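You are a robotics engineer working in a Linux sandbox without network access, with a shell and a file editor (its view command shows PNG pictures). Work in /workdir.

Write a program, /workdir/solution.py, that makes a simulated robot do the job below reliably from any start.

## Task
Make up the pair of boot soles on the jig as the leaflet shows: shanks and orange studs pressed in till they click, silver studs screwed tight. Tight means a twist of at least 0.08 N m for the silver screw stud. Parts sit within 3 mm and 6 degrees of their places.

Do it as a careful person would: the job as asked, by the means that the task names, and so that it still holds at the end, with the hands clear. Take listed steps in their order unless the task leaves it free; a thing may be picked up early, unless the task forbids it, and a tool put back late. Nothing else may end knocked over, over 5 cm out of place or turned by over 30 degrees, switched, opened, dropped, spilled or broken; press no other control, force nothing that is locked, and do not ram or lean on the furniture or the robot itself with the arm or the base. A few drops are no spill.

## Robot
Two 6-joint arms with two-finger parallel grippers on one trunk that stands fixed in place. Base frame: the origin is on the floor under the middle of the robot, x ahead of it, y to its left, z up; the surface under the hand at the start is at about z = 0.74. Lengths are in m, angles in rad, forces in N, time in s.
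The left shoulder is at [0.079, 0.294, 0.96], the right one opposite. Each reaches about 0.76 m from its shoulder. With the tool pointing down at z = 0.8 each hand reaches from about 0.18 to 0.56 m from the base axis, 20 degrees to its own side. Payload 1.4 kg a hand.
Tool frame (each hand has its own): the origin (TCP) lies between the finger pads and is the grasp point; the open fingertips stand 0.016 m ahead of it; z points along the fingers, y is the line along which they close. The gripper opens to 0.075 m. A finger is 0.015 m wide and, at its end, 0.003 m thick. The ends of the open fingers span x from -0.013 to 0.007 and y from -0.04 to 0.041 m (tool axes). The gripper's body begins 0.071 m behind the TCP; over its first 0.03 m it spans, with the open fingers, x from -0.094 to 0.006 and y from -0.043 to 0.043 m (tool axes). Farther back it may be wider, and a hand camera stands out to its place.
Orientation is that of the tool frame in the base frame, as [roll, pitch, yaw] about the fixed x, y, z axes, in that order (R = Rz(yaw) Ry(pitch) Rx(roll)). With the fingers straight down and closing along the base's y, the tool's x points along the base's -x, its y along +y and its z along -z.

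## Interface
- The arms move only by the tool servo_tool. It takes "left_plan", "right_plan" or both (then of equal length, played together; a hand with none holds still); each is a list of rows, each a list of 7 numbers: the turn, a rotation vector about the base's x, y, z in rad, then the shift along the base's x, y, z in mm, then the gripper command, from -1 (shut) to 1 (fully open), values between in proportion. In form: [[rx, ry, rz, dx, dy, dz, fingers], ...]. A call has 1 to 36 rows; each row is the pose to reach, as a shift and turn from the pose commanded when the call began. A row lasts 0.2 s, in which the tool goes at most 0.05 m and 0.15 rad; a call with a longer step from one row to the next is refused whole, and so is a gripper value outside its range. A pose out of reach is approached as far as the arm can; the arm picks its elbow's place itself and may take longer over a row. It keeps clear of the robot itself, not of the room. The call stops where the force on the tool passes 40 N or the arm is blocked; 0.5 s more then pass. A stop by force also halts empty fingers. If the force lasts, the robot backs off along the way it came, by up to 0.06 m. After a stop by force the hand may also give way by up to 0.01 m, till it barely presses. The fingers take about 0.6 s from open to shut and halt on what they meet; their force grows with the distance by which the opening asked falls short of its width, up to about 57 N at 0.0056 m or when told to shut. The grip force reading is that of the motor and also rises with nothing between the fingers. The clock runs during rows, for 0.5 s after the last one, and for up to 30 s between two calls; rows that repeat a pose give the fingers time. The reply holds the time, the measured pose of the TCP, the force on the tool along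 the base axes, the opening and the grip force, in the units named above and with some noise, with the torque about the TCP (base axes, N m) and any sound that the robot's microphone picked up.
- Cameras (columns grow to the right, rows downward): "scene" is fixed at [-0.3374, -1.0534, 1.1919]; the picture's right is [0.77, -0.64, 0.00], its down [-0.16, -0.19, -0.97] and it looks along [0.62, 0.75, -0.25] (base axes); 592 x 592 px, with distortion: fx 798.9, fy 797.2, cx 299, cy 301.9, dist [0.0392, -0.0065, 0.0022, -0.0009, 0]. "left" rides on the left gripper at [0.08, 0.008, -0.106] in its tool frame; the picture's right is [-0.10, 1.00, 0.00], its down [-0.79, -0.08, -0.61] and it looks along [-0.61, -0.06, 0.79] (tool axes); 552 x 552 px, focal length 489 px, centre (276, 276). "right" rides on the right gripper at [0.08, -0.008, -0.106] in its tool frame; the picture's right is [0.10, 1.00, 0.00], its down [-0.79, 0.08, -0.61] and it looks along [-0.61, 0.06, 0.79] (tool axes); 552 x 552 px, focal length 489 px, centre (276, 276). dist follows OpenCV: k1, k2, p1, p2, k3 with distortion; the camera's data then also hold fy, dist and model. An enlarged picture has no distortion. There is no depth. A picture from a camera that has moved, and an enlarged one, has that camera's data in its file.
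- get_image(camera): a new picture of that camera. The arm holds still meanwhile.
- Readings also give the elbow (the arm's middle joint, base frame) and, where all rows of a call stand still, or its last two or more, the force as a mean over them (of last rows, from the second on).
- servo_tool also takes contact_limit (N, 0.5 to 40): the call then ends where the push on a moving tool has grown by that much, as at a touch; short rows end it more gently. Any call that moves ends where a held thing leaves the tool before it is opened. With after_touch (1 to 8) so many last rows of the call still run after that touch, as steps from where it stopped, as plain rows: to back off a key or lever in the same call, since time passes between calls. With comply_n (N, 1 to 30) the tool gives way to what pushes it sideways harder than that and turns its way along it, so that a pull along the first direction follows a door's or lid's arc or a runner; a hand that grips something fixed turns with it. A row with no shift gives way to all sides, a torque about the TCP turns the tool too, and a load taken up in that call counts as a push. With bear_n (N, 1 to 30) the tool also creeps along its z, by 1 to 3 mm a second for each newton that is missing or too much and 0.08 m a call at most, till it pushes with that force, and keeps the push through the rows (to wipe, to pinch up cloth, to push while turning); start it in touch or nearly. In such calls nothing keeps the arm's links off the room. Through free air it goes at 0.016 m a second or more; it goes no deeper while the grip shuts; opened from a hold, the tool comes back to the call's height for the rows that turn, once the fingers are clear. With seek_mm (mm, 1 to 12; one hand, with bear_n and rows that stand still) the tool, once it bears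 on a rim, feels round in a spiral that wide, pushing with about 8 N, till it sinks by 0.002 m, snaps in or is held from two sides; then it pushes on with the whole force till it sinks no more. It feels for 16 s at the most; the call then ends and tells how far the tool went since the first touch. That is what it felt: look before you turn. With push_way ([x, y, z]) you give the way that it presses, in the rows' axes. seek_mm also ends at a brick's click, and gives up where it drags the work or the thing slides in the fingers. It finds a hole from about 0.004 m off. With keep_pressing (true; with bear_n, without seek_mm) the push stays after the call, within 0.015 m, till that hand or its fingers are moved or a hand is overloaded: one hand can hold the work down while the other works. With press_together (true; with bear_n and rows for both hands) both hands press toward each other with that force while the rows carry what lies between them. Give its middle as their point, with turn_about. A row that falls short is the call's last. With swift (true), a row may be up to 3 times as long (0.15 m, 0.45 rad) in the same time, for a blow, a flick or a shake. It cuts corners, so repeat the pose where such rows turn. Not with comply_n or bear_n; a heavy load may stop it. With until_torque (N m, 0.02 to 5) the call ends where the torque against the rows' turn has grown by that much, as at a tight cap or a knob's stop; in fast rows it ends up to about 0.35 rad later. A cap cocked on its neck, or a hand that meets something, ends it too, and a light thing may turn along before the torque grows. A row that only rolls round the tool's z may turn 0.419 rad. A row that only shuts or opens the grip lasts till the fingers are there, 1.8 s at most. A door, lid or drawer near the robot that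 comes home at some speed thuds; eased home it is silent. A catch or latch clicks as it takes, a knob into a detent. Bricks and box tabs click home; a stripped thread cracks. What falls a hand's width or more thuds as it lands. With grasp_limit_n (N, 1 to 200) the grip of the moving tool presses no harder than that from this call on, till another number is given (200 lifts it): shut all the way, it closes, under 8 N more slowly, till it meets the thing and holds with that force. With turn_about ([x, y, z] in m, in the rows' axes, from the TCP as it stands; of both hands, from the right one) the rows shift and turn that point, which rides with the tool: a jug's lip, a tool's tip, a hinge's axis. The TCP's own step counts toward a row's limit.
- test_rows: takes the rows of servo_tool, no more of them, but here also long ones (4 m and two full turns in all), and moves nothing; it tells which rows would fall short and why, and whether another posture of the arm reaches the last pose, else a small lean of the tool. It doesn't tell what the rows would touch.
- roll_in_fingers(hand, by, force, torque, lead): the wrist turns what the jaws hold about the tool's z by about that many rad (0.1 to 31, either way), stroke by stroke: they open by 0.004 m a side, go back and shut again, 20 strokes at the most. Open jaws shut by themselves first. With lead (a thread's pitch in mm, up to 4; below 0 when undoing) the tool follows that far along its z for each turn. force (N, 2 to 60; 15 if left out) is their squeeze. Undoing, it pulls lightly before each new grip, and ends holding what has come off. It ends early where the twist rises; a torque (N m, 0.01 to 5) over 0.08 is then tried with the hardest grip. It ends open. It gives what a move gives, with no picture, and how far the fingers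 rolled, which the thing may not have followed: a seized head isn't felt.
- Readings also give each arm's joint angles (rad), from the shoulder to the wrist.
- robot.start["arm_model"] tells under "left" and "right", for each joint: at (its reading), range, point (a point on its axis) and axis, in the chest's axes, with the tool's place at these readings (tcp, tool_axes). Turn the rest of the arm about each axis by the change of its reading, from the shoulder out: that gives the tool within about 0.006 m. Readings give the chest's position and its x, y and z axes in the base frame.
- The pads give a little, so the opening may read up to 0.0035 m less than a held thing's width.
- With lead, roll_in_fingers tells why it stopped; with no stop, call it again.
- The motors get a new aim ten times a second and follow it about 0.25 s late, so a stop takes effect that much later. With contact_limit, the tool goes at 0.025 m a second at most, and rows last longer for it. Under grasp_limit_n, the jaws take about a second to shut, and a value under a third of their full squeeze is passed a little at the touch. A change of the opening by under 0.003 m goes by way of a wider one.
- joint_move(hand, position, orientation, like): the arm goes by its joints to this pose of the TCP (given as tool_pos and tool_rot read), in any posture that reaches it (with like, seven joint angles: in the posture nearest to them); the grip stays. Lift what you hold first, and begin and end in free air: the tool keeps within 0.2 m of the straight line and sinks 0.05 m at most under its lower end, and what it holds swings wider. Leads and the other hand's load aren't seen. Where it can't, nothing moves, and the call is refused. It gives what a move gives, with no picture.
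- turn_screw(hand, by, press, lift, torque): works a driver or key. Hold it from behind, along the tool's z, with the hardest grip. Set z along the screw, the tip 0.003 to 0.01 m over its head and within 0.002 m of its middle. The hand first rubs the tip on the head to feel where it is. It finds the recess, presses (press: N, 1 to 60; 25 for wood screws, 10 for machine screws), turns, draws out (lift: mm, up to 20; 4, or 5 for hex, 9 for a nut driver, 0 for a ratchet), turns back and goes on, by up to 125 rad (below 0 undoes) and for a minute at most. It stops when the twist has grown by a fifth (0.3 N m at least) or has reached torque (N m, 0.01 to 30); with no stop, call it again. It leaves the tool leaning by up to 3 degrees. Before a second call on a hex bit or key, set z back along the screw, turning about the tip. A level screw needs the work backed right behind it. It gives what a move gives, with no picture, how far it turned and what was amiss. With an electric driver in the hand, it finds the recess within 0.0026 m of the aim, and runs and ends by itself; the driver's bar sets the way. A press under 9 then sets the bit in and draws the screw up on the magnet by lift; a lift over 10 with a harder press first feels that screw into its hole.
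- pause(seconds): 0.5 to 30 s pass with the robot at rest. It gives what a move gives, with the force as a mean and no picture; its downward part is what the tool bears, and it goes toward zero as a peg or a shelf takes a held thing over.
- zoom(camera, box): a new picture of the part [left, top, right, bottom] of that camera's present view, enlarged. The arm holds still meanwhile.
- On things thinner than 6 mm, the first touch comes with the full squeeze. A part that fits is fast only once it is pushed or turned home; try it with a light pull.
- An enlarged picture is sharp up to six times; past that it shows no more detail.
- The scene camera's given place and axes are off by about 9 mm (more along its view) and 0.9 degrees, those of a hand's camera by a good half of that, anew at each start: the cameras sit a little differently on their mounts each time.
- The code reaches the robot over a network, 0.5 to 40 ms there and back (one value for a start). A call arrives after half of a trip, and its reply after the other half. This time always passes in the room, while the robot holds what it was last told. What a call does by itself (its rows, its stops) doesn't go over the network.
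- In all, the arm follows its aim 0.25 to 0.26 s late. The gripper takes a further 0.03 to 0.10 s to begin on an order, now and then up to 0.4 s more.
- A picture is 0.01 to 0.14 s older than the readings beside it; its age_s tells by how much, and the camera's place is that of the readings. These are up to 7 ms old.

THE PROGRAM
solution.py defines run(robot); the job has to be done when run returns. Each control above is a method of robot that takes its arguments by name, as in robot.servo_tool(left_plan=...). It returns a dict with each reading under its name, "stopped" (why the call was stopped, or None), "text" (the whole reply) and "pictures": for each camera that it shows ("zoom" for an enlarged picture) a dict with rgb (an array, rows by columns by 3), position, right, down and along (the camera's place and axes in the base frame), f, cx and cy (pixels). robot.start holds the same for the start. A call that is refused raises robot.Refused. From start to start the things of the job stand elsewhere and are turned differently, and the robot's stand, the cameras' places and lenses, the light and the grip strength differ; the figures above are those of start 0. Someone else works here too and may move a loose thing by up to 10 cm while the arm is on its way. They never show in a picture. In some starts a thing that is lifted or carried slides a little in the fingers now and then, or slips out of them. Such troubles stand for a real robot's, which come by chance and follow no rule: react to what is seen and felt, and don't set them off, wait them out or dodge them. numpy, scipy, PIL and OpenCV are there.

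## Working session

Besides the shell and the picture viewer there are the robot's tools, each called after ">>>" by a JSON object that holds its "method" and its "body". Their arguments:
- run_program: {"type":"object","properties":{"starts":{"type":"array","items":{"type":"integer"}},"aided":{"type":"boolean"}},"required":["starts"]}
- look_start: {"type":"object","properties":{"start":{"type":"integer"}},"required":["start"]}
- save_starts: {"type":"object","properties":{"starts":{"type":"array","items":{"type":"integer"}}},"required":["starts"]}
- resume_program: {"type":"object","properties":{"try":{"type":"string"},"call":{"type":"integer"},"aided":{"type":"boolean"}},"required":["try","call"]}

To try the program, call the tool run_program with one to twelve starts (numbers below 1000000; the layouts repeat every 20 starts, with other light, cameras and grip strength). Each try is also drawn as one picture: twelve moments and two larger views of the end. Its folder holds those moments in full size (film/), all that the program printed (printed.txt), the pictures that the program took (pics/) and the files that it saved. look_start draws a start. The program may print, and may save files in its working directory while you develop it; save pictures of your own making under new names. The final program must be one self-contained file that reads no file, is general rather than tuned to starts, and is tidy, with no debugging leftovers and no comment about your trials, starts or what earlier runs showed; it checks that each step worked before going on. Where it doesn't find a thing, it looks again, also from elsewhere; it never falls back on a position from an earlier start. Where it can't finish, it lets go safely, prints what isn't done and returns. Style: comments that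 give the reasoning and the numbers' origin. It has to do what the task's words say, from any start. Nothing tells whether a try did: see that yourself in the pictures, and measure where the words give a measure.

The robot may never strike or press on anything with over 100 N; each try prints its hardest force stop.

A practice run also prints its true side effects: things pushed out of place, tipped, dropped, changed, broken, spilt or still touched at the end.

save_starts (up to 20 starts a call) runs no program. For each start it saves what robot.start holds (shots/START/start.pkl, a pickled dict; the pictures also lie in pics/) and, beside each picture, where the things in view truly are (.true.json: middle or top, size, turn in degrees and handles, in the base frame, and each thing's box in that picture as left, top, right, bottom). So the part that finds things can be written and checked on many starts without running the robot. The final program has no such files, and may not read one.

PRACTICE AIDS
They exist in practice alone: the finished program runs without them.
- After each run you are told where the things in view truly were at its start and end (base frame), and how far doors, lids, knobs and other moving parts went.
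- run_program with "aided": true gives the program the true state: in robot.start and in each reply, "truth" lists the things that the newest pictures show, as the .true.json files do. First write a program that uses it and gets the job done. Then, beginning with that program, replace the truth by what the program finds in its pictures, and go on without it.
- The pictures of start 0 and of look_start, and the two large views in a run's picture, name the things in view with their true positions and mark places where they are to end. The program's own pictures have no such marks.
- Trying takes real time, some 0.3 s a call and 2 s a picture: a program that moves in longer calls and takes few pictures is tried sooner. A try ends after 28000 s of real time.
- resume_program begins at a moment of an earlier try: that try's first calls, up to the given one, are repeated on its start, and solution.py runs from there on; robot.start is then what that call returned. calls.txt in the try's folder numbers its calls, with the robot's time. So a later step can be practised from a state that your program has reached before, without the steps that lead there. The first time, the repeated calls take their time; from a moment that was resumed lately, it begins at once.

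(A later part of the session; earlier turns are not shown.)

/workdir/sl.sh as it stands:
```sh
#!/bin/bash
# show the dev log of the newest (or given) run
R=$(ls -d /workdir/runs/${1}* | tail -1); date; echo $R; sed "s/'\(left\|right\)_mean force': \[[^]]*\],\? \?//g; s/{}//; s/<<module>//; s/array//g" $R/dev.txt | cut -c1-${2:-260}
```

```bash
cd /workdir; ./sl.sh 035_start88 200 | sed -n 431,803p | grep -v "fit see_jig\|TEXT" | sed 's/doubt \[[^]]*\]//; s/F \[[^]]*\] M \[[^]]*\]//' | grep -v "^#.*\(land\|press\)<" | cut -c1-170 | head -120
```

```text
===== 6 left orange stud 15:13:50
   PLAN orange stud turn 342 shift 0 [41.0 0.0 0.0]
#166 t=297.9  left go<take<once  (4, ([5.5, 0.1, 24.7])) -> [555.5 70.2 802.4]  w 0.0257 0.0   2.4s
#167 t=301.4  left go<take<once  (14, ([-54.0, 201.1, -10.9])) -> [500.0 270.0 795.6]  w 0.0326 0.1   2.9s
#168 pic 64 left ['see_loose', 'take'] 1.9s
   fit see_loose share 0.98 n 57 x [0.4 -0.1 -0.2 0.0 0.0 0.1 -0.3 0.0]  T [509.7 258.7 752.3] [0.0 0.0 -17.9]
   LAND lead [2.1 0.2 -0.9] [0.2 -0.2 0.5] off [0.3 -0.8 0.2] [-0.1 0.0 -0.4]
#170 pic 65 left ['see_loose', 'take'] 1.1s
   fit see_loose share 1.00 n 64 x [0.0 -0.2 -0.2 -0.0 -0.0 -0.1 -0.4 0.0]  T [509.7 258.5 752.1] [-0.0 -0.0 -18.1]
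   PRESS (2,)  moved [-3.0 0.6 -3.5] [-0.1 0.8 0.5]
#172 pic 66 left ['see_loose', 'take'] 1.0s
   fit see_loose share 1.00 n 63 x [-1.2 0.0 -0.0 -0.0 -0.1 -0.1 -0.7 0.0]  T [508.6 258.9 752.5] [-0.1 -0.1 -18.2]
   LAND lead [2.1 -0.2 -0.5] [0.2 -0.1 0.2] off [-0.0 0.8 -0.7] [-0.1 -0.2 0.5]
#174 t=309.0  left jaws<take<once  (3, ([0.0, 0.0, 0.0])) -> [508.7 263.0 772.1]  w 0.0136 56.3   1.4s
#175 t=313.6  left go<enter<once  (19, ([143.9, -209.2, 29.2])) -> [655.3 53.7 803.5]  w 0.0137 56.3   6.0s
#176 pic 67 left ['see_work', 'enter'] 2.4s
   fit measure share 0.68 n 32 x [0.3 -0.1 0.4 -0.0 0.0 -0.0 -0.7 -0.1]  T [656.4 51.9 782.0] [-0.3 -0.3 -23.3]
   LAND lead [0.0 -0.8 -2.8] [0.3 0.0 0.3] off [-2.6 -0.9 0.4] [-0.1 0.0 -0.4]
   PRESS (2,)  moved [-0.2 0.4 -3.0] [0.3 0.2 0.4]
#179 pic 68 left ['see_work', 'feel'] 1.1s
   fit measure share 0.53 n 23 x [0.1 -0.1 -0.2 -0.0 0.0 -0.0 -0.4 -0.1]  T [653.4 48.7 767.1] [-0.0 0.1 -23.1]
   fit measure share 0.54 n 21 x [2.2 -0.1 -0.8 -0.0 0.0 -0.0 -0.1 -0.3]  T [655.3 47.8 766.5] [0.0 0.1 -23.1]
   fit measure share 0.65 n 26 x [0.6 -0.0 -0.2 -0.0 0.0 0.0 -0.0 -0.3]  T [655.8 47.6 766.3] [-0.0 0.1 -23.1]
   fit measure share 0.78 n 32 x [3.7 -0.2 -2.5 1.2 10.1 -0.2 -0.4 -0.3]  T [656.5 47.2 764.8] [3.2 9.8 -23.2]
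   fit measure share 0.75 n 30 x [0.1 0.1 -0.1 -0.6 2.6 -0.0 0.1 -0.3]  T [656.6 47.3 764.7] [3.1 12.4 -23.2]
   MISS orange stud [[-5.7, 4.7, 5.8]] lean [5.6 11.4 0.0] held [10.0 -0.1 18.1] tilt 41.2
   LAND lead [1.1 -2.1 -2.1] [0.0 0.1 0.1] off [-1.8 2.3 -1.1] [0.5 -0.1 0.3]
#181 pic 69 left ['see_work', 'enter'] 1.0s
   fit measure share 0.60 n 32 x [0.6 0.1 -0.1 -0.0 0.1 -0.0 -0.8 -0.9]  T [656.8 45.0 767.6] [0.3 0.1 -23.0]
   LAND lead [1.6 -2.0 -2.1] [-0.1 -0.1 0.0] off [-0.8 -0.3 0.0] [0.1 0.4 0.1]
#183 pic 70 left ['see_work', 'enter'] 1.1s
   fit measure share 0.60 n 32 x [0.6 0.0 -0.0 -0.0 0.1 -0.0 -0.8 -0.8]  T [657.0 41.4 769.1] [-0.2 0.3 -23.4]
   PRESS (2,) {'stir': 1.5} moved [-0.3 -2.1 -3.3] [-0.1 0.1 -0.0]
#185 pic 71 left ['see_work', 'enter'] 1.2s
   MISS orange stud [[-0.0, -3.1, 5.8]] lean [0.0 0.4 0.1] held [10.8 0.2 16.7] tilt 53.7
   LAND lead [1.6 -1.7 -1.1] [0.0 -0.2 -0.1] off [-0.1 -0.4 -1.7] [-0.1 0.1 0.2]
#187 pic 72 left ['see_work', 'enter'] 1.0s
   fit measure share 0.62 n 32 x [0.5 -0.0 -0.0 -0.0 0.1 -0.0 -0.8 -0.8]  T [656.0 41.5 767.5] [-0.4 0.0 -23.3]
   LAND lead [1.0 -1.3 -0.8] [0.0 -0.2 -0.1] off [0.9 -0.7 -0.5] [-0.1 -0.0 0.1]
#189 pic 73 left ['see_work', 'enter'] 1.5s
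   fit measure share 0.62 n 33 x [0.5 -0.0 -0.1 -0.0 0.1 -0.0 -0.9 -0.8]  T [657.0 41.3 768.3] [-0.2 -0.0 -23.3]
   LAND lead [0.5 -1.9 -1.7] [0.2 -0.1 -0.2] off [1.0 1.0 1.5] [-0.2 -0.1 0.1]
#191 pic 74 left ['see_work', 'enter'] 1.0s
   fit measure share 0.62 n 33 x [0.5 -0.1 -0.0 -0.0 0.1 -0.0 -0.8 -0.9]  T [657.8 42.7 770.6] [-0.3 -0.2 -23.4]
   LAND lead [0.6 -1.0 -0.8] [0.1 -0.2 -0.1] off [-0.3 -1.5 -1.4] [0.1 0.1 -0.1]
#193 pic 75 left ['see_work', 'enter'] 1.1s
   fit measure share 0.64 n 34 x [0.5 0.0 -0.0 -0.0 0.0 0.0 -0.8 -0.9]  T [656.2 43.1 766.8] [-0.2 0.2 -23.4]
   PRESS (2,) {'stir': 1.5} moved [0.7 -0.9 -1.5] [0.2 0.0 -0.0]
#195 pic 76 left ['see_work', 'enter'] 1.1s
   MISS orange stud [[-0.4, 0.2, 5.8]] lean [0.2 0.1 0.2] held [10.8 0.1 16.7] tilt 54.0
   LAND lead [1.3 -1.2 -0.6] [0.0 -0.2 0.1] off [-1.0 0.2 -0.3] [0.1 0.1 -0.4]
#197 pic 77 left ['see_work', 'enter'] 1.1s
   fit measure share 0.62 n 33 x [0.5 -0.1 -0.1 -0.0 0.1 -0.0 -0.7 -0.9]  T [658.9 41.8 768.7] [-0.1 0.1 -24.0]
   LAND lead [1.8 -1.0 -1.0] [-0.0 -0.3 0.1] off [-0.8 -0.2 0.6] [0.1 0.2 0.0]
#199 pic 78 left ['see_work', 'enter'] 1.3s
   fit measure share 0.66 n 35 x [0.3 0.0 -0.1 -0.0 0.1 0.0 -0.9 -0.5]  T [658.5 41.2 769.7] [-0.1 0.1 -23.5]
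   PRESS (2,) {'stir': 1.5} moved [0.6 0.9 -4.4] [0.1 -0.2 0.2]
#201 pic 79 left ['see_work', 'enter'] 1.4s
   MISS orange stud [[2.9, 0.8, 5.5]] lean [0.2 -0.1 0.2] held [10.9 0.1 16.8] tilt 54.4
   LAND lead [1.4 -0.9 -1.4] [-0.1 -0.2 0.1] off [0.5 -0.2 0.7] [0.1 -0.1 -0.0]
#203 pic 80 left ['see_work', 'enter'] 2.0s
   fit measure share 0.63 n 33 x [0.5 -0.0 0.0 -0.0 0.0 -0.0 -0.8 -0.9]  T [655.2 42.2 769.8] [-0.0 -0.1 -23.4]
   PRESS (2,) {'stir': 1.5} moved [-1.5 -0.1 -4.5] [-0.0 0.5 0.3]
#205 pic 81 left ['see_work', 'enter'] 1.3s
   MISS orange stud [[-3.0, -0.2, 5.2]] lean [0.2 0.2 0.5] held [10.8 0.1 16.7] tilt 54.1
   LAND lead [1.2 -0.6 -2.1] [-0.0 -0.2 0.1] off [0.3 -0.4 1.2] [-0.2 -0.1 0.0]
#207 pic 82 left ['see_work', 'enter'] 1.4s
   fit measure share 0.66 n 35 x [0.5 -0.1 -0.1 -0.0 0.1 -0.0 -0.7 -0.9]  T [660.8 39.6 770.4] [-0.3 -0.1 -23.5]
   LAND lead [0.7 -0.8 -1.6] [0.1 -0.2 -0.0] off [0.9 0.4 -0.9] [-0.1 -0.0 0.2]
#209 pic 83 left ['see_work', 'enter'] 1.5s
   fit measure share 0.62 n 33 x [0.5 -0.0 -0.0 -0.0 0.0 0.0 -0.7 -1.0]  T [661.9 40.5 768.2] [-0.4 -0.1 -23.3]
   LAND lead [0.9 -0.7 -2.0] [0.0 -0.2 -0.0] off [-0.3 -0.2 0.7] [0.0 -0.0 0.0]
#211 pic 84 left ['see_work', 'enter'] 1.4s
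   fit measure share 0.59 n 32 x [0.4 -0.1 -0.1 -0.1 0.0 0.0 -0.9 -0.6]  T [660.5 40.6 769.9] [-0.2 -0.1 -23.4]
   fit measure share 0.75 n 38 x [5.9 -0.2 -0.4 -0.0 0.0 0.0 -0.3 -0.8]  T [665.5 38.3 769.6] [-0.1 -0.1 -23.4]
   fit measure share 0.90 n 47 x [4.3 -0.1 -0.2 -0.0 -0.0 -0.0 0.2 -0.8]  T [669.5 36.4 769.4] [-0.1 -0.1 -23.4]
   PRESS (2,) {'stir': 1.5} moved [-0.2 -0.9 -4.1] [0.1 0.3 -0.1]
#213 pic 85 left ['see_work', 'enter'] 1.1s
   MISS orange stud [[3.8, -1.2, 6.3]] lean [0.1 0.1 0.0] held [10.4 0.1 16.5] tilt 54.4
   LAND lead [0.9 -0.8 -1.6] [0.1 -0.1 -0.1] off [0.1 0.1 -0.7] [-0.0 -0.2 0.0]
#215 pic 86 left ['see_work', 'enter'] 1.2s
   fit measure share 0.62 n 33 x [0.5 -0.1 -0.5 -0.0 0.0 0.0 -0.8 -0.8]  T [658.5 42.6 767.7] [-0.2 -0.2 -23.4]
   PRESS (2,) {'stir': 1.5} moved [0.5 0.2 -1.8] [0.2 0.3 -0.0]
#217 pic 87 left ['see_work', 'enter'] 1.8s
   MISS orange stud [[1.4, 1.2, 5.8]] lean [0.2 0.1 0.1] held [10.8 -0.0 16.7] tilt 54.4
   LAND lead [0.4 -1.1 -2.9] [-0.0 0.1 0.0] off [0.8 0.4 2.3] [0.1 -0.3 -0.1]
#219 pic 88 left ['see_work', 'enter'] 1.2s
   fit measure share 0.65 n 35 x [0.5 0.0 -0.1 -0.0 0.0 0.0 -0.8 -0.9]  T [658.5 40.6 771.5] [0.0 -0.3 -23.8]
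   LAND lead [2.1 -0.7 -1.8] [-0.1 0.1 0.3] off [-2.9 -0.6 -1.9] [0.2 0.1 -0.4]
#221 pic 89 left ['see_work', 'enter'] 1.2s
   fit measure share 0.57 n 30 x [0.5 -0.1 -0.0 -0.0 0.0 0.0 -0.8 -0.8]  T [654.5 40.7 767.2] [0.0 0.1 -23.9]
   fit measure share 0.80 n 39 x [6.3 -0.2 -0.4 -0.0 0.0 -0.0 -0.2 -0.9]  T [659.7 38.2 766.9] [0.1 0.0 -23.9]
   fit measure share 0.92 n 44 x [2.7 -0.1 -0.1 0.0 -0.0 0.0 0.0 -0.9]  T [662.2 37.1 766.7] [0.1 0.0 -23.9]
   LAND lead [1.2 -0.8 -2.3] [-0.1 0.2 0.3] off [1.6 0.1 0.8] [-0.0 -0.2 0.0]
#223 pic 90 left ['see_work', 'enter'] 1.4s
   fit measure share 0.61 n 33 x [0.5 -0.1 -0.5 -0.0 0.0 0.0 -0.9 -0.7]  T [658.7 39.6 769.4] [-0.1 -0.3 -23.6]
   LAND lead [1.0 -1.1 -2.3] [-0.2 0.1 0.3] off [0.2 0.6 -0.1] [0.1 0.2 -0.1]
#225 pic 91 left ['see_work', 'enter'] 1.2s
   fit measure share 0.63 n 34 x [0.5 0.0 -0.1 -0.0 0.0 0.0 -0.8 -0.8]  T [657.7 40.9 768.9] [-0.1 0.1 -23.6]
   PRESS (2,) {'stir': 1.5} moved [0.8 -0.6 -3.2] [-0.1 0.1 0.5]
#227 pic 92 left ['see_work', 'enter'] 1.2s
   MISS orange stud [[2.0, -1.2, 5.7]] lean [0.1 0.1 0.5] held [10.8 0.0 16.7] tilt 54.5
PRINT Trying again: the orange stud did not find its place.
#228 t=390.3  left go<enter<once  (14, ([6.5, 8.0, 30.6])) -> [650.7 56.5 802.2]  w 0.0137 56.2   7.2s
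#229 pic 93 left ['see_work', 'enter'] 1.5s
   fit measure share 0.63 n 34 x [0.5 -0.0 -0.1 -0.0 0.0 0.0 -0.8 -0.8]  T [654.1 53.8 780.7] [-0.1 0.1 -23.2]
   LAND lead [0.7 -1.5 -2.1] [0.0 -0.3 0.0] off [1.0 -0.9 0.6] [-0.1 -0.0 -0.2]
   PRESS (2,)  moved [-1.5 -0.1 -4.5] [0.2 0.2 -0.0]
#232 pic 94 left ['see_work', 'feel'] 1.3s
   fit measure share 0.68 n 30 x [0.5 -0.1 -0.0 -0.0 0.0 0.0 -0.8 -0.9]  T [654.7 45.4 765.5] [-0.1 0.1 -23.6]
   MISS orange stud [[-3.5, 2.0, 5.5]] lean [0.1 0.1 0.0] held [10.8 -0.0 16.7] tilt 54.7
   LAND lead [0.7 -1.4 -2.4] [0.0 -0.2 0.1] off [0.1 -0.2 0.5] [-0.0 -0.2 -0.2]
#234 pic 95 left ['see_work', 'enter'] 1.1s
   fit measure share 0.52 n 28 x [0.6 -0.1 -0.2 -0.0 0.1 0.0 -1.1 -0.5]  T [657.9 41.5 768.8] [-0.2 -0.1 -23.8]
   fit measure share 0.67 n 35 x [6.1 -0.1 -0.5 -0.0 0.0 0.0 -0.5 -0.8]  T [662.9 39.3 768.5] [-0.2 -0.2 -23.8]
   fit measure share 0.77 n 40 x [3.1 -0.1 -0.1 0.0 0.0 0.0 -0.2 -0.8]  T [665.7 38.0 768.4] [-0.2 -0.2 -23.8]
   PRESS (2,) {'stir': 1.5} moved [-0.3 -0.2 -3.3] [-0.2 -0.6 0.3]
#236 pic 96 left ['see_work', 'enter'] 1.4s
   MISS orange stud [[1.0, 0.5, 6.0]] lean [-0.2 -0.8 0.3] held [11.9 0.2 14.3] tilt 55.6
   LAND lead [0.8 -1.3 -1.2] [-0.0 -0.1 0.2] off [-0.3 -0.1 -2.0] [0.1 -0.1 -0.0]
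```

```bash
cd /workdir && wc -l src/* && cat build.sh && cat src/a_geom.py src/b_parts.py
```

```text
  119 src/a_geom.py
   74 src/b_parts.py
  458 src/c_vision.py
   47 src/d_joints.py
  238 src/e_arm.py
  531 src/f_work.py
   34 src/g_run.py
 1501 total
#!/bin/bash
# usage: build.sh [suffix files]
cd /workdir; cat src/[a-y]_*.py "$@" > solution.py; python3 -m py_compile solution.py; wc -l solution.py
from itertools import product

import cv2
import numpy as np
from scipy.optimize import least_squares
from scipy.spatial.transform import Rotation

MM = 1e-3
DEG = np.pi / 180
UP = np.array([0.0, 0.0, 1.0])
inv = np.linalg.inv
norm = np.linalg.norm


class Trouble(Exception):
    """A step that did not work; the message says what was seen or felt."""


# ---------------------------------------------------------------- geometry

def rot(v):
    """Rotation matrix of a rotation vector."""
    a = norm(v)
    if a < 1e-12:
        return np.eye(3)
    x, y, z = np.asarray(v) / a
    k = np.array([[0, -z, y], [z, 0, -x], [-y, x, 0]])
    return np.eye(3) + np.sin(a) * k + (1 - np.cos(a)) * k @ k


def rotvec(R):
    return Rotation.from_matrix(R).as_rotvec()


def squared(R):
    """The rotation nearest to a matrix of rounded numbers."""
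    u, _, vt = np.linalg.svd(R)
    return u @ vt


def pose(p=(0, 0, 0), R=None):
    T = np.eye(4)
    T[:3, 3] = p
    if R is not None:
        T[:3, :3] = R
    return T


def flat(x, y, z, yaw=0.0):
    """Pose of a thing that lies level."""
    return pose([x, y, z], rot(UP * yaw))


def at(T, P):
    return np.asarray(P) @ T[:3, :3].T + T[:3, 3]


def raised(T, dz):
    return pose(UP * dz) @ T


def about(point, turn):
    """The motion that turns by a rotation vector about a point."""
    R = rot(turn)
    return pose(point - R @ point, R)


def gap(A, B):
    """The shift and the turn, in base axes, that lead from pose A to pose B."""
    return np.r_[B[:3, 3] - A[:3, 3], rotvec(B[:3, :3] @ A[:3, :3].T)]


def nudged(T, step):
    return pose(T[:3, 3] + step[:3], rot(step[3:]) @ T[:3, :3])


def yaw_of(T):
    return np.arctan2(T[1, 0], T[0, 0])


def heading_of(tool):
    """Where the fingers point, seen from above: square to the line along which they close."""
    return np.arctan2(-tool[0, 1], tool[1, 1])


def lean_of(T):
    return np.arccos(np.clip(T[2, 2], -1, 1))


def wrap(a, period=2 * np.pi):
    return (a + period / 2) % period - period / 2


def circle(r, z=0.0, n=32, centre=(0, 0)):
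    """Points round a level circle, anticlockwise from above."""
    a = np.arange(n) * 2 * np.pi / n
    return np.c_[centre[0] + r * np.cos(a), centre[1] + r * np.sin(a), np.full(n, z)]


def along(corners, step, closed=True):
    """Evenly spread points on a polyline, with the line's direction at each."""
    ends = np.roll(corners, -1, 0) if closed else corners[1:]
    d = ends - corners[:len(ends)]
    length = norm(d, axis=1)
    run = np.r_[0, np.cumsum(length)]
    s = np.arange(step / 2, run[-1], step)
    i = np.searchsorted(run, s) - 1
    return corners[i] + d[i] * ((s - run[i]) / length[i])[:, None], d[i] / length[i, None]


def hand_pose(point, heading, tilt, roll=0.0, held=(0, 0, 0)):
    """Tool pose that brings the tool point `held` to `point`.

    The fingers point down and lean by `tilt` toward `heading`, and close level, across the
    heading. `roll` leans them to the left of the heading."""
    R = rot(UP * heading) @ rot([roll, 0, 0]) @ rot([0, -tilt, 0]) @ np.diag([-1.0, 1, -1])
    return pose(point - R @ np.asarray(held, float), R)


# ---------------------------------------------------------------- the parts
# Sizes were measured in enlarged pictures. A sole's frame has its origin on the top face, at
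# the hole for the heel pin, and x toward the toe. The right sole is given; the left mirrors it.

TABLE_Z = 0.7395
BOARD_Z = TABLE_Z + 13 * MM
JIG_Z = TABLE_Z + 12 * MM
SOLE_THICK = 9 * MM
SOLE_X = [-71, -65, -59, -52.5, -46, -27, -18, -1, 9, 27, 36, 46, 56, 66, 76, 85, 95, 104, 114,
          130, 139, 151, 161, 169, 176, 183]
SOLE_INNER = [11.7, 23.1, 28.2, 31.5, 32, 32, 31, 27.4, 25.5, 22.2, 21.2, 21.5, 24.6, 29, 33.3,
              38.4, 43, 44, 43.8, 43.1, 42, 38.8, 35.2, 30.8, 25.3, 15.4]
SOLE_OUTER = [-11.7, -23.1, -28.2, -31.5, -32, -32, -31, -28.4, -28, -28.4, -28.8, -29.7, -32.4,
              -35.7, -38.5, -41.4, -43.5, -43.9, -43.1, -40.3, -37.7, -32, -25.9, -19.4, -11.6, 1.6]
PIN_HOLES = [(0, 0), (125, 2)]
SHANK_HOLES = [(30, -3), (70, -3)]
ORANGE_HOLES = [(148, 24), (148, -17), (102, 29), (102, -29)]
SILVER_HOLES = [(-43, 19), (-43, -19)]
RING_RADIUS = 9 * MM
HEEL_PIN, TOE_PIN = 24 * MM, 12 * MM        # heights over the jig
PIN_Y = 54 * MM                             # the heel pins stand this far to each side of the jig's middle
PLATE = np.array([[-75, -114.6, 0], [186, -114.6, 0], [186, 114.6, 0], [-75, 114.6, 0]]) * MM      # the jig's top
SIDES = {"left": 1, "right": -1}
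MIDDLE = np.array([50, 0, 0]) * MM          # of a sole, and of the jig, in their own frames
BENCH = ((0.25, 0.8), (-0.65, 0.65))        # the part of the bench that the arms can reach


def on_sole(side, xy):
    """Points of the right sole, in mm, in the frame of this side's sole."""
    xy = np.array(xy, float)
    return np.concatenate([xy * [MM, -SIDES[side] * MM], np.zeros(xy.shape[:-1] + (1,))], -1)


def sole_outline(side):
    """Anticlockwise from above."""
    xy = np.r_[np.c_[SOLE_X, SOLE_OUTER], np.c_[SOLE_X, SOLE_INNER][::-1]]
    return on_sole(side, xy if side == "right" else xy[::-1])


def sole_seat(side):
    """A seated sole in the jig's frame, whose origin is on its top, between the heel pins."""
    return pose([0, SIDES[side] * PIN_Y, SOLE_THICK])


def lathe(profile):
    return np.vstack([circle(r * MM, z * MM) for r, z in profile])


def slab(length, width, height):
    """Corners of a block with rounded ends and a bevelled top: long along x, its underside at z = 0."""
    def ring(radius, z):
        arc = circle(radius, n=24) @ rot(UP * np.pi / 24).T
        return arc + np.sign(arc) * [length / 2 - 4.5, width / 2 - 4.5, 0] + UP * z
    return np.vstack([ring(4.5, 0), ring(4.5, height - 0.6), ring(3.9, height)]) * MM


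# Convex bodies, each with its origin in the middle of the face that it rests on.
ORANGE_BODY = lathe([(7.4, 0), (7.4, 7.7), (5.05, 12.9), (4.6, 13.4)])
HEXAGON, HEXAGON_HEIGHT = circle(8.66 * MM, n=6), 9 * MM
SILVER_CONE = lathe([(7, 9), (5.1, 15.4), (4.5, 16)])
SILVER_BODY = np.vstack([HEXAGON, HEXAGON + UP * HEXAGON_HEIGHT, SILVER_CONE])
SHANK_BODY = slab(56, 13.4, 8.6)
BAR_BODY = slab(132, 18, 10)
PEG_LENGTH, ORANGE_PEG_LENGTH = 7 * MM, 6.5 * MM
THREAD_LENGTH, THREAD_PITCH = 5.8 * MM, 1 * MM      # a silver stud's first 1.2 mm go in without turning

# A finger's outline as its camera sees it, in tool axes with y counted from the pad: the outer
# edge from root to tip, the tip, and the pad's slanted back edge.
FINGER = np.array([[8.0, 19.2, -40], [7.7, 7.5, -10.9], [7.5, 2.6, 17.2], [6.6, 0, 16],
                   [-6.9, 0.2, 16], [-53, 2.3, -40]]) * MM
CORNER = np.array([8.2, 0, 16.5]) * MM      # the fingertips' lowest point when the tool leans forward
FULL_OPENING = 0.075
```

```bash
cd /workdir && cat src/c_vision.py
```

```text
# ---------------------------------------------------------------- pictures

class View:
    """One picture, the camera's pose as the arm believes it, and what hides the scene in it."""

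    def __init__(self, picture, camera):
        self.picture, self.rgb = picture, np.asarray(picture["rgb"])
        self.f = picture["f"]
        self.centre = np.array([picture["cx"], picture["cy"]], float)
        self.camera = camera
        self.hidden = np.zeros(self.rgb.shape[:2], np.uint8)
        self.channels = {}

    def channel(self, name):
        """Ratios of colours, as logarithms: they change little with the light."""
        if name not in self.channels:
            colour = np.log(self.rgb.astype(np.float32) + 12)
            r, g, b = colour.transpose(2, 0, 1)
            self.channels[name] = np.ascontiguousarray({
                "blue": b - r, "orange": r - g, "yellow": g - b, "grey": b - g, "red": r, "deep": b,
                "dark": -np.maximum(r, b), "ink": -(r + g + b) / 3, "colour": colour}[name])
        return self.channels[name]

    def project(self, T, P):
        Q = at(inv(self.camera) @ T, P)
        return Q[..., :2] / np.maximum(Q[..., 2:], 5 * MM) * self.f + self.centre

    def sample(self, image, uv, outside=np.nan):
        m = (uv - 0.5).astype(np.float32).reshape(len(uv), -1, 2)
        values = cv2.remap(image, m, None, cv2.INTER_LINEAR, borderValue=(outside,) * 3)
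        return values.reshape(uv.shape[:-1] + image.shape[2:])

    def sees(self, uv):
        return self.sample(self.hidden, uv, 255) == 0

    def hide(self, T, P, convex=True, margin=3):
        """Marks the pixels that a body covers."""
        uv = np.round(self.project(T, P)).astype(np.int32)
        uv = cv2.convexHull(uv) if convex else uv
        cv2.fillPoly(self.hidden, [uv], 255)
        cv2.polylines(self.hidden, [uv], True, 255, 2 * margin + 1)

    def ground(self, uv, z):
        """Where a pixel's ray meets the level z."""
        ray = self.camera[:3, :3] @ np.r_[(np.asarray(uv) - self.centre) / self.f, 1]
        return self.camera[:3, 3] + ray * (z - self.camera[2, 3]) / min(ray[2], -1e-3)

    def plan(self, image, z, area, cell):
        """An image laid out on the level z as seen from above; nan where it is not seen."""
        x, y = np.meshgrid(np.arange(*area[0], cell), np.arange(*area[1], cell))
        uv = self.project(np.eye(4), np.stack([x, y, np.full(x.shape, z)], -1))
        return np.where(self.sees(uv), self.sample(image, uv), np.nan)


class Marks:
    """Points on a thing's contours, with the contour's direction D at each.

    Kind "edge": the channel is higher on the left of D, seen from the camera. Kind "line": it is
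    higher on a stripe `width` wide. Kind "step": the colour changes in any way. Less contrast
    than `least` does not count."""

    def __init__(self, P, D, channel, kind, least, width=0.0):
        self.P, self.D, self.channel, self.kind, self.least, self.width = P, D, channel, kind, least, width

    def placed(self, T):
        return Marks(at(T, self.P), self.D @ T[:3, :3].T, self.channel, self.kind, self.least, self.width)

    def only(self, keep):
        return Marks(self.P[keep], self.D[keep], self.channel, self.kind, self.least, self.width)

    def beside(self, view, T, body):
        """Those marks that lie outside a convex body's silhouette."""
        hull = cv2.convexHull(view.project(T, body).astype(np.float32))
        return self.only(np.array([cv2.pointPolygonTest(hull, (float(u), float(v)), True) < -1
                                   for u, v in view.project(T, self.P)], bool))

    def lay(self, view, T):
        """The points in sight, their pixels, and the contour's outward normals there."""
        uv = view.project(T, self.P)
        t = view.project(T, self.P + self.D * 0.1 * MM) - uv
        n = np.c_[-t[:, 1], t[:, 0]] / np.maximum(norm(t, axis=1), 1e-9)[:, None]
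        ok = view.sees(uv) if len(uv) else np.zeros(0, bool)
        return self.P[ok], uv[ok], n[ok]

    def contrast(self, view, uv, n, blur):
        """How well the picture shows this kind of contour at these pixels."""
        key = (self.channel, blur)
        if key not in view.channels:
            view.channels[key] = cv2.GaussianBlur(view.channel(self.channel), (0, 0), blur)
        image = view.channels[key]
        gap = 2.5 * blur + self.width * view.f / 0.4 if self.kind == "line" else 1.5 * blur
        inner, outer = view.sample(image, uv - gap * n), view.sample(image, uv + gap * n)
        c = inner - outer
        if self.kind == "line":
            c = view.sample(image, uv) - (inner + outer) / 2 - abs(c) / 4
        elif self.kind == "step":
            c = norm(c, axis=-1)
        return np.nan_to_num(c) / self.least * view.sees(uv)

    def trace(self, view, uv, n, reach):
        """Along each normal, the offset in pixels of the best contour, and whether there is one."""
        s = np.arange(-reach - 0.5, reach + 0.6, 0.5)
        c = self.contrast(view, uv[:, None] + n[:, None] * s[:, None], n[:, None], 0.8)
        peak = (c[:, 1:-1] >= c[:, :-2]) & (c[:, 1:-1] > c[:, 2:])
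        i = 1 + np.argmax(peak * c[:, 1:-1] * (1 - 0.5 * (s[1:-1] / reach) ** 2), 1)
        rows = np.arange(len(c))
        a, b, d = c[rows, i - 1], c[rows, i], c[rows, i + 1]
        offset = s[i] + 0.25 * (a - d) / np.minimum(a - 2 * b + d, -1e-6)
        return offset, (b > 1) & peak[rows, i - 1]


class Fit:
    """A thing's pose from its contours in a view, held near a guess.

    `marks(view, T)` lists the contours; `slack` is how far the guess may be off, as three shifts
    along and three turns about the thing's own axes through `pivot`. Afterwards T is the pose and
    share the part of the contour in sight that was met.

    Blur makes every edge show up to a pixel inside or outside its place. On a part 60 pixels wide
    that would pass for 4 mm of depth, so each kind of edge has its swell as a further unknown."""

    def __init__(self, view, marks, guess, slack, pivot=(0, 0, 0), search=14):
        self.view, self.marks, self.guess, self.pivot = view, marks, guess, np.asarray(pivot, float)
        swells = [0.7 if m.kind == "edge" else 0.3 if m.kind == "step" else 0.05 for m in marks(view, guess)]
        self.slack = np.r_[slack, swells]
        self.x = np.zeros(len(self.slack))
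        self.share, self.count, self.doubt = 0.0, 0, self.slack
        if search > 4:
            self.slide(search)
        for reach in [r for r in (16, 11, 7) if r < search * 0.6] + [5, 3.5, 2.5, 2]:
            self.refine(reach)
        self.T = self.moved(self.x)

    def moved(self, x):
        return self.guess @ pose(x[:3]) @ about(self.pivot, x[3:6])

    def laid(self):
        """For each kind of contour in sight: it, its points, their pixels and normals, and its number."""
        T = self.moved(self.x)
        found = [(m, *m.lay(self.view, T)) for m in self.marks(self.view, T)]
        return [(*f, np.full(len(f[1]), k)) for k, f in enumerate(found) if len(f[1])]

    def slide(self, search):
        """Slides the whole pattern over the picture first, so that no contour takes its neighbour's place."""
        laid = self.laid()
        if not laid:
            return
        step = max(1.0, search / 12)
        g = np.arange(-12, 13) * step
        shifts = np.stack(np.meshgrid(g, g), -1).reshape(-1, 2)
        score = sum(np.clip(m.contrast(self.view, uv[:, None] + shifts, n[:, None], step), 0, 2).sum(0)
                    for m, _, uv, n, _ in laid)
        best = shifts[np.argmax(score * (1 - 0.15 * (norm(shifts, axis=1) / search) ** 2))]
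        P, uv, n, kind = (np.concatenate([f[k] for f in laid]) for k in (1, 2, 3, 4))
        self.solve(P, uv + best, n, kind, 3 * step)

    def refine(self, reach):
        laid = self.laid()
        if not laid:
            return
        traced = [m.trace(self.view, uv, n, reach) for m, _, uv, n, _ in laid]
        P, uv, n, kind = (np.concatenate([f[k] for f in laid]) for k in (1, 2, 3, 4))
        offset, ok = (np.concatenate([t[k] for t in traced]) for k in (0, 1))
        miss = self.solve(P[ok], (uv + n * offset[:, None])[ok], n[ok], kind[ok], reach / 3.5)
        self.count = int((abs(miss) < 1.2).sum())
        self.share = self.count / len(P)

    def solve(self, P, uv, n, kind, scale):
        """Gauss-Newton steps in which a point counts the less the farther it is off."""
        def misses(x):
            return ((self.view.project(self.moved(x), P) - uv) * n).sum(1) + x[6:][kind]
        for _ in range(5):
            r = misses(self.x)
            J = np.c_[np.stack([(misses(self.x + d) - r) / 1e-6 for d in np.eye(6, len(self.x)) * 1e-6], 1),
                      np.eye(len(self.x) - 6)[kind]]
            w = 1 / (1 + (r / scale) ** 2) / (2 * scale) ** 2
            H = J.T @ (J * w[:, None]) + np.diag(self.slack ** -2.0)
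            self.x = self.x - np.linalg.solve(H, J.T @ (w * r) + self.x / self.slack ** 2)
        self.doubt = np.sqrt(np.diag(inv(H)))
        return misses(self.x)


def slack(shift, lift, lean, turn):
    """Room for a fit: level and upright shifts in mm, lean and turn in degrees."""
    return [shift * MM, shift * MM, lift * MM, lean * DEG, lean * DEG, turn * DEG]


def rim(view, T, body, channel, least, kind="edge", step=2.5):
    """Marks on the silhouette of a convex body, `step` pixels apart."""
    uv = view.project(T, body).astype(np.float32)
    order = cv2.convexHull(uv, clockwise=True, returnPoints=False)[:, 0]
    run = np.r_[0, np.cumsum(norm(np.roll(uv[order], -1, 0) - uv[order], axis=1))]
    s = np.arange(step / 2, run[-1], max(step, run[-1] / 250))
    i = np.searchsorted(run, s) - 1
    a, d = body[order[i]], body[np.roll(order, -1)[i]] - body[order[i]]
    return Marks(a + d * ((s - run[i]) / np.diff(run)[i])[:, None], d / norm(d, axis=1)[:, None],
                 channel, kind, least)


def rounds(centres, radius, step):
    parts = [along(circle(radius, c[2], 96, c), step) for c in centres]
    return np.vstack([p[0] for p in parts]), np.vstack([p[1] for p in parts])


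def sole_marks(side):
    """The painted rings, the holes' mouths, the top face's edge and the foot of the side wall."""
    studs = on_sole(side, ORANGE_HOLES + SILVER_HOLES)
    rings = Marks(*rounds(studs, RING_RADIUS, 1.5 * MM), "red", "line", 0.1, 1 * MM)
    mouths = [rounds(on_sole(side, PIN_HOLES), 3.9 * MM, 1.5 * MM), rounds(studs, 3.1 * MM, 1.5 * MM),
              rounds(on_sole(side, SHANK_HOLES), 2.8 * MM, 1.5 * MM)]
    holes = Marks(np.vstack([m[0] for m in mouths]), -np.vstack([m[1] for m in mouths]), "deep", "edge", 0.2)
    P, D = along(sole_outline(side), 3 * MM)

    def marks(view, T, floor=None):
        # Where the side wall shows, the top edge is a step to darker blue, which some lights
        # wipe out, and the step to another colour lies at the wall's foot.
        wall = (np.cross(D, UP) * (at(inv(T), view.camera[:3, 3]) - P)).sum(1) > 0
        return [rings, holes, Marks(P[wall], D[wall], "deep", "edge", 0.12),
                Marks(P - np.outer(wall, UP) * SOLE_THICK, D, "blue", "edge", 0.25)]
    return marks


def silver_marks(view, T, floor=None):
    """The steel mirrors what is round it, so any change of colour counts: on the hexagon's
    edges that face the camera, and on the cone's outline."""
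    eye = at(inv(T), view.camera[:3, 3])
    P, D = along(HEXAGON, 0.8 * MM)
    foot = Marks(P, D, "colour", "step", 0.12)
    facing = (np.cross(D, UP) * (eye - P)).sum(1) > 0
    shoulder = foot.placed(pose(UP * HEXAGON_HEIGHT))
    return [foot.only(facing), shoulder.only(facing), shoulder.only(~facing).beside(view, T, SILVER_CONE),
            rim(view, T, SILVER_CONE, "colour", 0.12, "step")]


def pegged_marks(body, channel, least, pegs):
    """The outline of a body and, as far as they show over the level `floor`, of its pegs."""
    def marks(view, T, floor=np.inf):
        found = [rim(view, T, body, channel, least)]
        for place, length in pegs:
            peg = lathe([(2.8, 0), (2.8, 1.3 - length / MM), (1.5, -length / MM)]) + place
            found[0] = found[0].beside(view, T, peg)
            side = rim(view, T, peg, channel, least).beside(view, T, body)
            found.append(side.only(at(T, side.P)[:, 2] > floor))
        return found
    return marks


def bar_marks(view, T, floor=None):
    P, D = rounds([(x, 0, BAR_BODY[:, 2].max()) for x in (-PIN_Y, PIN_Y)], 3.9 * MM, 1 * MM)
    return [rim(view, T, BAR_BODY, "yellow", 0.15), Marks(P, -D, "red", "edge", 0.15)]


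def print_marks(side):
    """The outline of a sole, printed on the jig."""
    return Marks(*along(sole_outline(side), 3 * MM), "ink", "line", 0.025, 0.5 * MM).placed(
        pose([0, SIDES[side] * PIN_Y, 0]))


def plate_sides():
    P, D = along(PLATE, 4 * MM)
    return Marks(P, D, "grey", "edge", 0.08).only(abs(D[:, 0]) > 0.5)


def sight_jig(view):
    """First the grey plate, which faces the robot give or take; then its edges; then the print."""
    T = find_shape(view, view.channel("grey") > -0.22, PLATE, JIG_Z, np.arange(-40, 41, 4) * DEG)
    edges = Marks(*along(PLATE, 4 * MM), "grey", "edge", 0.08)
    T = Fit(view, lambda *_: [edges], T, slack(15, 12, 4, 4), MIDDLE, 36).T
    prints = [print_marks(side) for side in SIDES]
    fit = Fit(view, lambda *_: prints, T, slack(8, 8, 3, 3), MIDDLE, 24)
    return fit if good(fit, 200, 0.7) else None


def finger_points(opening, sign):
    return (FINGER + [0, opening / 2, 0]) * [1, sign, 1]


def finger_marks(opening):
    parts = []
    for sign in (1, -1):
        F = finger_points(opening, sign)
        for a, b, n in zip(F, F[1:], (14, 14, 4, 8, 16)):
            t = np.linspace(0.3, 0.6, n) if n == 4 else np.linspace(0.1, 0.85, n)
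            parts.append((a + t[:, None] * (b - a), np.tile(sign * (b - a) / norm(b - a), (n, 1))))
    return Marks(np.vstack([p[0] for p in parts]), np.vstack([p[1] for p in parts]), "dark", "edge", 0.15)


def hide_gripper(view, T, opening, margin=3):
    for sign in (1, -1):
        F = finger_points(opening, sign)
        root = np.array([[8 * MM, sign * (opening / 2 + 30 * MM), -66 * MM], [8 * MM, sign * opening / 2, -66 * MM],
                         [-75 * MM, sign * (opening / 2 + 2 * MM), -66 * MM]])
        pad = F[3] - UP * 27 * MM
        view.hide(T, np.vstack([F[1:5], pad, F[4] + (F[5] - F[4]) * 0.48]), margin=margin)
        view.hide(T, np.vstack([F[:2], pad, F[4] + (F[5] - F[4]) * 0.48, root]), margin=margin)
    view.hide(T, np.array([[x, y, z] for x, z in ((6, -54), (20, -85)) for y in (-90, 90)]) * MM)


def find_shape(view, mask, outline, z, yaws):
    """The pose at which a level outline best covers a colour mask and leaves its surroundings free."""
    cell, size, found = 2 * MM, 100, []
    plan = np.nan_to_num(view.plan(mask.astype(np.float32) * 2 - 1, z, BENCH, cell)).astype(np.float32)
    for yaw in yaws:
        corners = np.round(((outline - MIDDLE) @ rot(UP * yaw).T)[:, :2] / cell + size).astype(np.int32)
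        pattern = np.zeros((2 * size + 1,) * 2, np.float32)
        cv2.polylines(pattern, [corners], True, -0.7, 9)
        cv2.fillPoly(pattern, [corners], 1)
        _, score, _, (i, j) = cv2.minMaxLoc(cv2.filter2D(plan, -1, pattern, borderType=cv2.BORDER_CONSTANT))
        found.append((score, BENCH[0][0] + i * cell, BENCH[1][0] + j * cell, z, yaw))
    return flat(*max(found)[1:]) @ pose(-MIDDLE)


def find_bodies(view, mask, body, z, yaws=(0.0,)):
    """Poses, on the level z, at which a convex body's silhouette covers a blob of the mask."""
    mask = cv2.morphologyEx((mask & (view.hidden == 0)).astype(np.uint8), cv2.MORPH_OPEN, np.ones((3, 3)))
    _, labels, stats, _ = cv2.connectedComponentsWithStats(mask)

    def silhouette(T):
        hull = cv2.convexHull(np.round(view.project(T, body) - 0.5).astype(np.int32))
        return (cv2.fillPoly(np.zeros_like(mask), [hull], 1) > 0) & (view.hidden == 0)

    def middle(pixels):
        return view.ground(np.argwhere(pixels).mean(0)[::-1] + 0.5, z + body[:, 2].max() / 2)

    def overlap(T, blob):
        drawn = silhouette(T)
        return (drawn & blob).sum() / (drawn | blob).sum()

    found = []
    for k in np.flatnonzero(stats[1:, cv2.CC_STAT_AREA] > 60) + 1:
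        blob = labels == k
        centre = middle(blob)
        T = max((flat(*centre[:2], z, yaw) for yaw in yaws), key=lambda T: overlap(T, blob))
        # Perspective, and what the gripper hides, shift the middles of blob and silhouette alike.
        for _ in range(5):
            if overlap(T, blob) > 0.3:
                T = pose(centre - middle(silhouette(T))) @ T
        if overlap(T, blob) > 0.5:
            found.append(T)
    return found


def good(fit, count, share=0.6):
    return fit.count >= count and fit.share >= share


class Part:
    """A kind of loose part: its shape and looks, and how the fingers may take it.

    It is gripped across its x axis, at `waist`, where it is `width` wide, and looks the same again
    after a turn by `period`. `pins` lists where it meets what it is put on, as (point, height over
    its seat at which they meet). A part that lies free may be gripped askew by one of `skews`
    (degrees), since the closing fingers turn it, and short of its waist by one of `shifts` (mm);
    one that stands in holes, by fingers that lean sideways by one of `rolls` (degrees)."""

    waist, middle = pose(UP * 0.7 * MM), np.zeros(3)
    pitch = 1.5         # degrees by which one picture may change its pitch in the fingers
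    skews = rolls = shifts = (0,)
    turns = (0,)        # degrees by which the turn that its blob suggests may be wrong
    least_tilt = 25
    pegged = True
    sure = 0.75         # the share of its contours that a true fit meets
    top = 0.0           # height of its origin over the ground

    def __init__(self, name, body, width, period, pins, mask, marks, **more):
        self.name, self.body, self.width, self.period = name, body, width * MM, period * DEG
        self.pins, self.mask, self.marks = pins, mask, marks
        self.entered = 2 * MM
        self.__dict__.update(more)

    def hide(self, view, T):
        view.hide(T, self.body)

    def settled(self, T):
        """A measured pose, made level on the board or the table if it is nearly that."""
        for z in (BOARD_Z + self.top, TABLE_Z + self.top):
            if abs(at(T, self.middle)[2] - z) < 4 * MM and lean_of(T) < 2 * DEG:
                return flat(*T[:2, 3], z, yaw_of(T))
        return T

    def footprint(self):
        hull = cv2.convexHull(self.body[:, :2].astype(np.float32), returnPoints=False)[:, 0]
        return along(self.body[hull] * [1, 1, 0], 3 * MM)[0]

    def fits_on(self, view, z, room, search):
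        found = []
        for T in find_bodies(view, self.mask(view), self.body, z, np.arange(0, self.period, 6 * DEG)):
            fits = [Fit(view, self.marks, T @ pose(R=rot(UP * turn * DEG)), room, search=search) for turn in self.turns]
            found.append(max(fits, key=lambda fit: fit.count))
        return [fit for fit in found if good(fit, 25)]

    def find(self, view):
        """The poses of all parts of this kind that stand in the board's holes."""
        return [fit.T for fit in self.fits_on(view, BOARD_Z, slack(4, 0.5, 0.1, 5), 8)]


class Bar(Part):
    """Shifted or fallen, it may also lie on the table, on the soles or across other things."""

    def find(self, view):
        fits = [fit for z in (BOARD_Z, TABLE_Z, JIG_Z + SOLE_THICK)
                for fit in self.fits_on(view, z, slack(8, 0.5, 0.1, 5), 24)]
        if not fits:
            return []
        # One picture tells height poorly, so a less likely lie must fit clearly better.
        best = fits[0]
        for fit in fits[1:] + [Fit(view, self.marks, best.T, slack(8, 12, 6, 5), search=20)]:
            best = fit if fit.count > 1.1 * best.count else best
        return [best.T]


class Sole(Part):
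    """Gripped at its waist, whose sides are parallel but run 3 degrees askew."""

    def __init__(self, side):
        self.outline = sole_outline(side)
        super().__init__(
            side + " sole", np.vstack([self.outline, self.outline - UP * SOLE_THICK]), 51, 360,
            list(zip(on_sole(side, PIN_HOLES), (HEEL_PIN, TOE_PIN))),
            lambda view: view.channel("blue") > 0.35, sole_marks(side), middle=MIDDLE, skews=(0, 10, 20),
            waist=pose(on_sole(side, (34, -3.8)) - UP * SOLE_THICK, rot(UP * SIDES[side] * 3 * DEG)),
            least_tilt=28, top=SOLE_THICK, pegged=False)

    def hide(self, view, T):
        for z in (0, -SOLE_THICK / 2, -SOLE_THICK):
            view.hide(T, self.outline + UP * z, convex=False)

    def sight(self, view):
        T = find_shape(view, self.mask(view), self.outline, BOARD_Z + SOLE_THICK, np.arange(-90, 90, 4) * DEG)
        fit = Fit(view, self.marks, T, slack(15, 12, 4, 4), MIDDLE, 28)
        return fit if good(fit, 300, 0.7) else None

    def find(self, view):
        fit = self.sight(view)
        return [fit.T] if fit else []


def above_ground(view, channel):
    """A channel less its middle value in the picture, which is the wood's."""
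    return view.channel(channel) - np.median(view.channel(channel)[view.hidden == 0])


# The masks' limits lie about halfway between the wood and the part.
SOLES = {side: Sole(side) for side in SIDES}
BAR = Bar("clamp bar", BAR_BODY, 18, 180, [(np.array([x, 0, 0]), HEEL_PIN - SOLE_THICK) for x in (-PIN_Y, PIN_Y)],
          lambda v: (v.channel("yellow") > 0.75) & (v.channel("orange") < 0.5), bar_marks,
          skews=range(0, 55, 3), shifts=(0, 20, 40), pegged=False)
SHANK_PEGS = [(np.array([x * MM, 0, 0]), PEG_LENGTH) for x in (-20, 20)]
SHANK = Part("shank", SHANK_BODY, 13.4, 180, SHANK_PEGS, lambda v: above_ground(v, "dark") > 0.7,
             pegged_marks(SHANK_BODY, "dark", 0.2, SHANK_PEGS), rolls=range(0, 18, 2))
ORANGE_PEG = [(np.zeros(3), ORANGE_PEG_LENGTH)]
ORANGE = Part("orange stud", ORANGE_BODY, 15, 6, ORANGE_PEG, lambda v: v.channel("orange") > 0.55,
              pegged_marks(ORANGE_BODY, "orange", 0.12, ORANGE_PEG), sure=0.6, pitch=0.3)
# The TCP lies 44 mm beside the wrist's axis and 185 mm below its middle. Leaning by 13 degrees
# puts the wrist right over the stud, so that it does the screwing nearly alone.
SILVER = Part("silver stud", SILVER_BODY, 15, 60, [(np.zeros(3), PEG_LENGTH)],
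              lambda v: (above_ground(v, "grey") > 0.07) & (above_ground(v, "dark") < 0.9), silver_marks,
              least_tilt=13, entered=0.6 * MM, sure=0.6, pitch=0.3, turns=(0, 20, 40))
```

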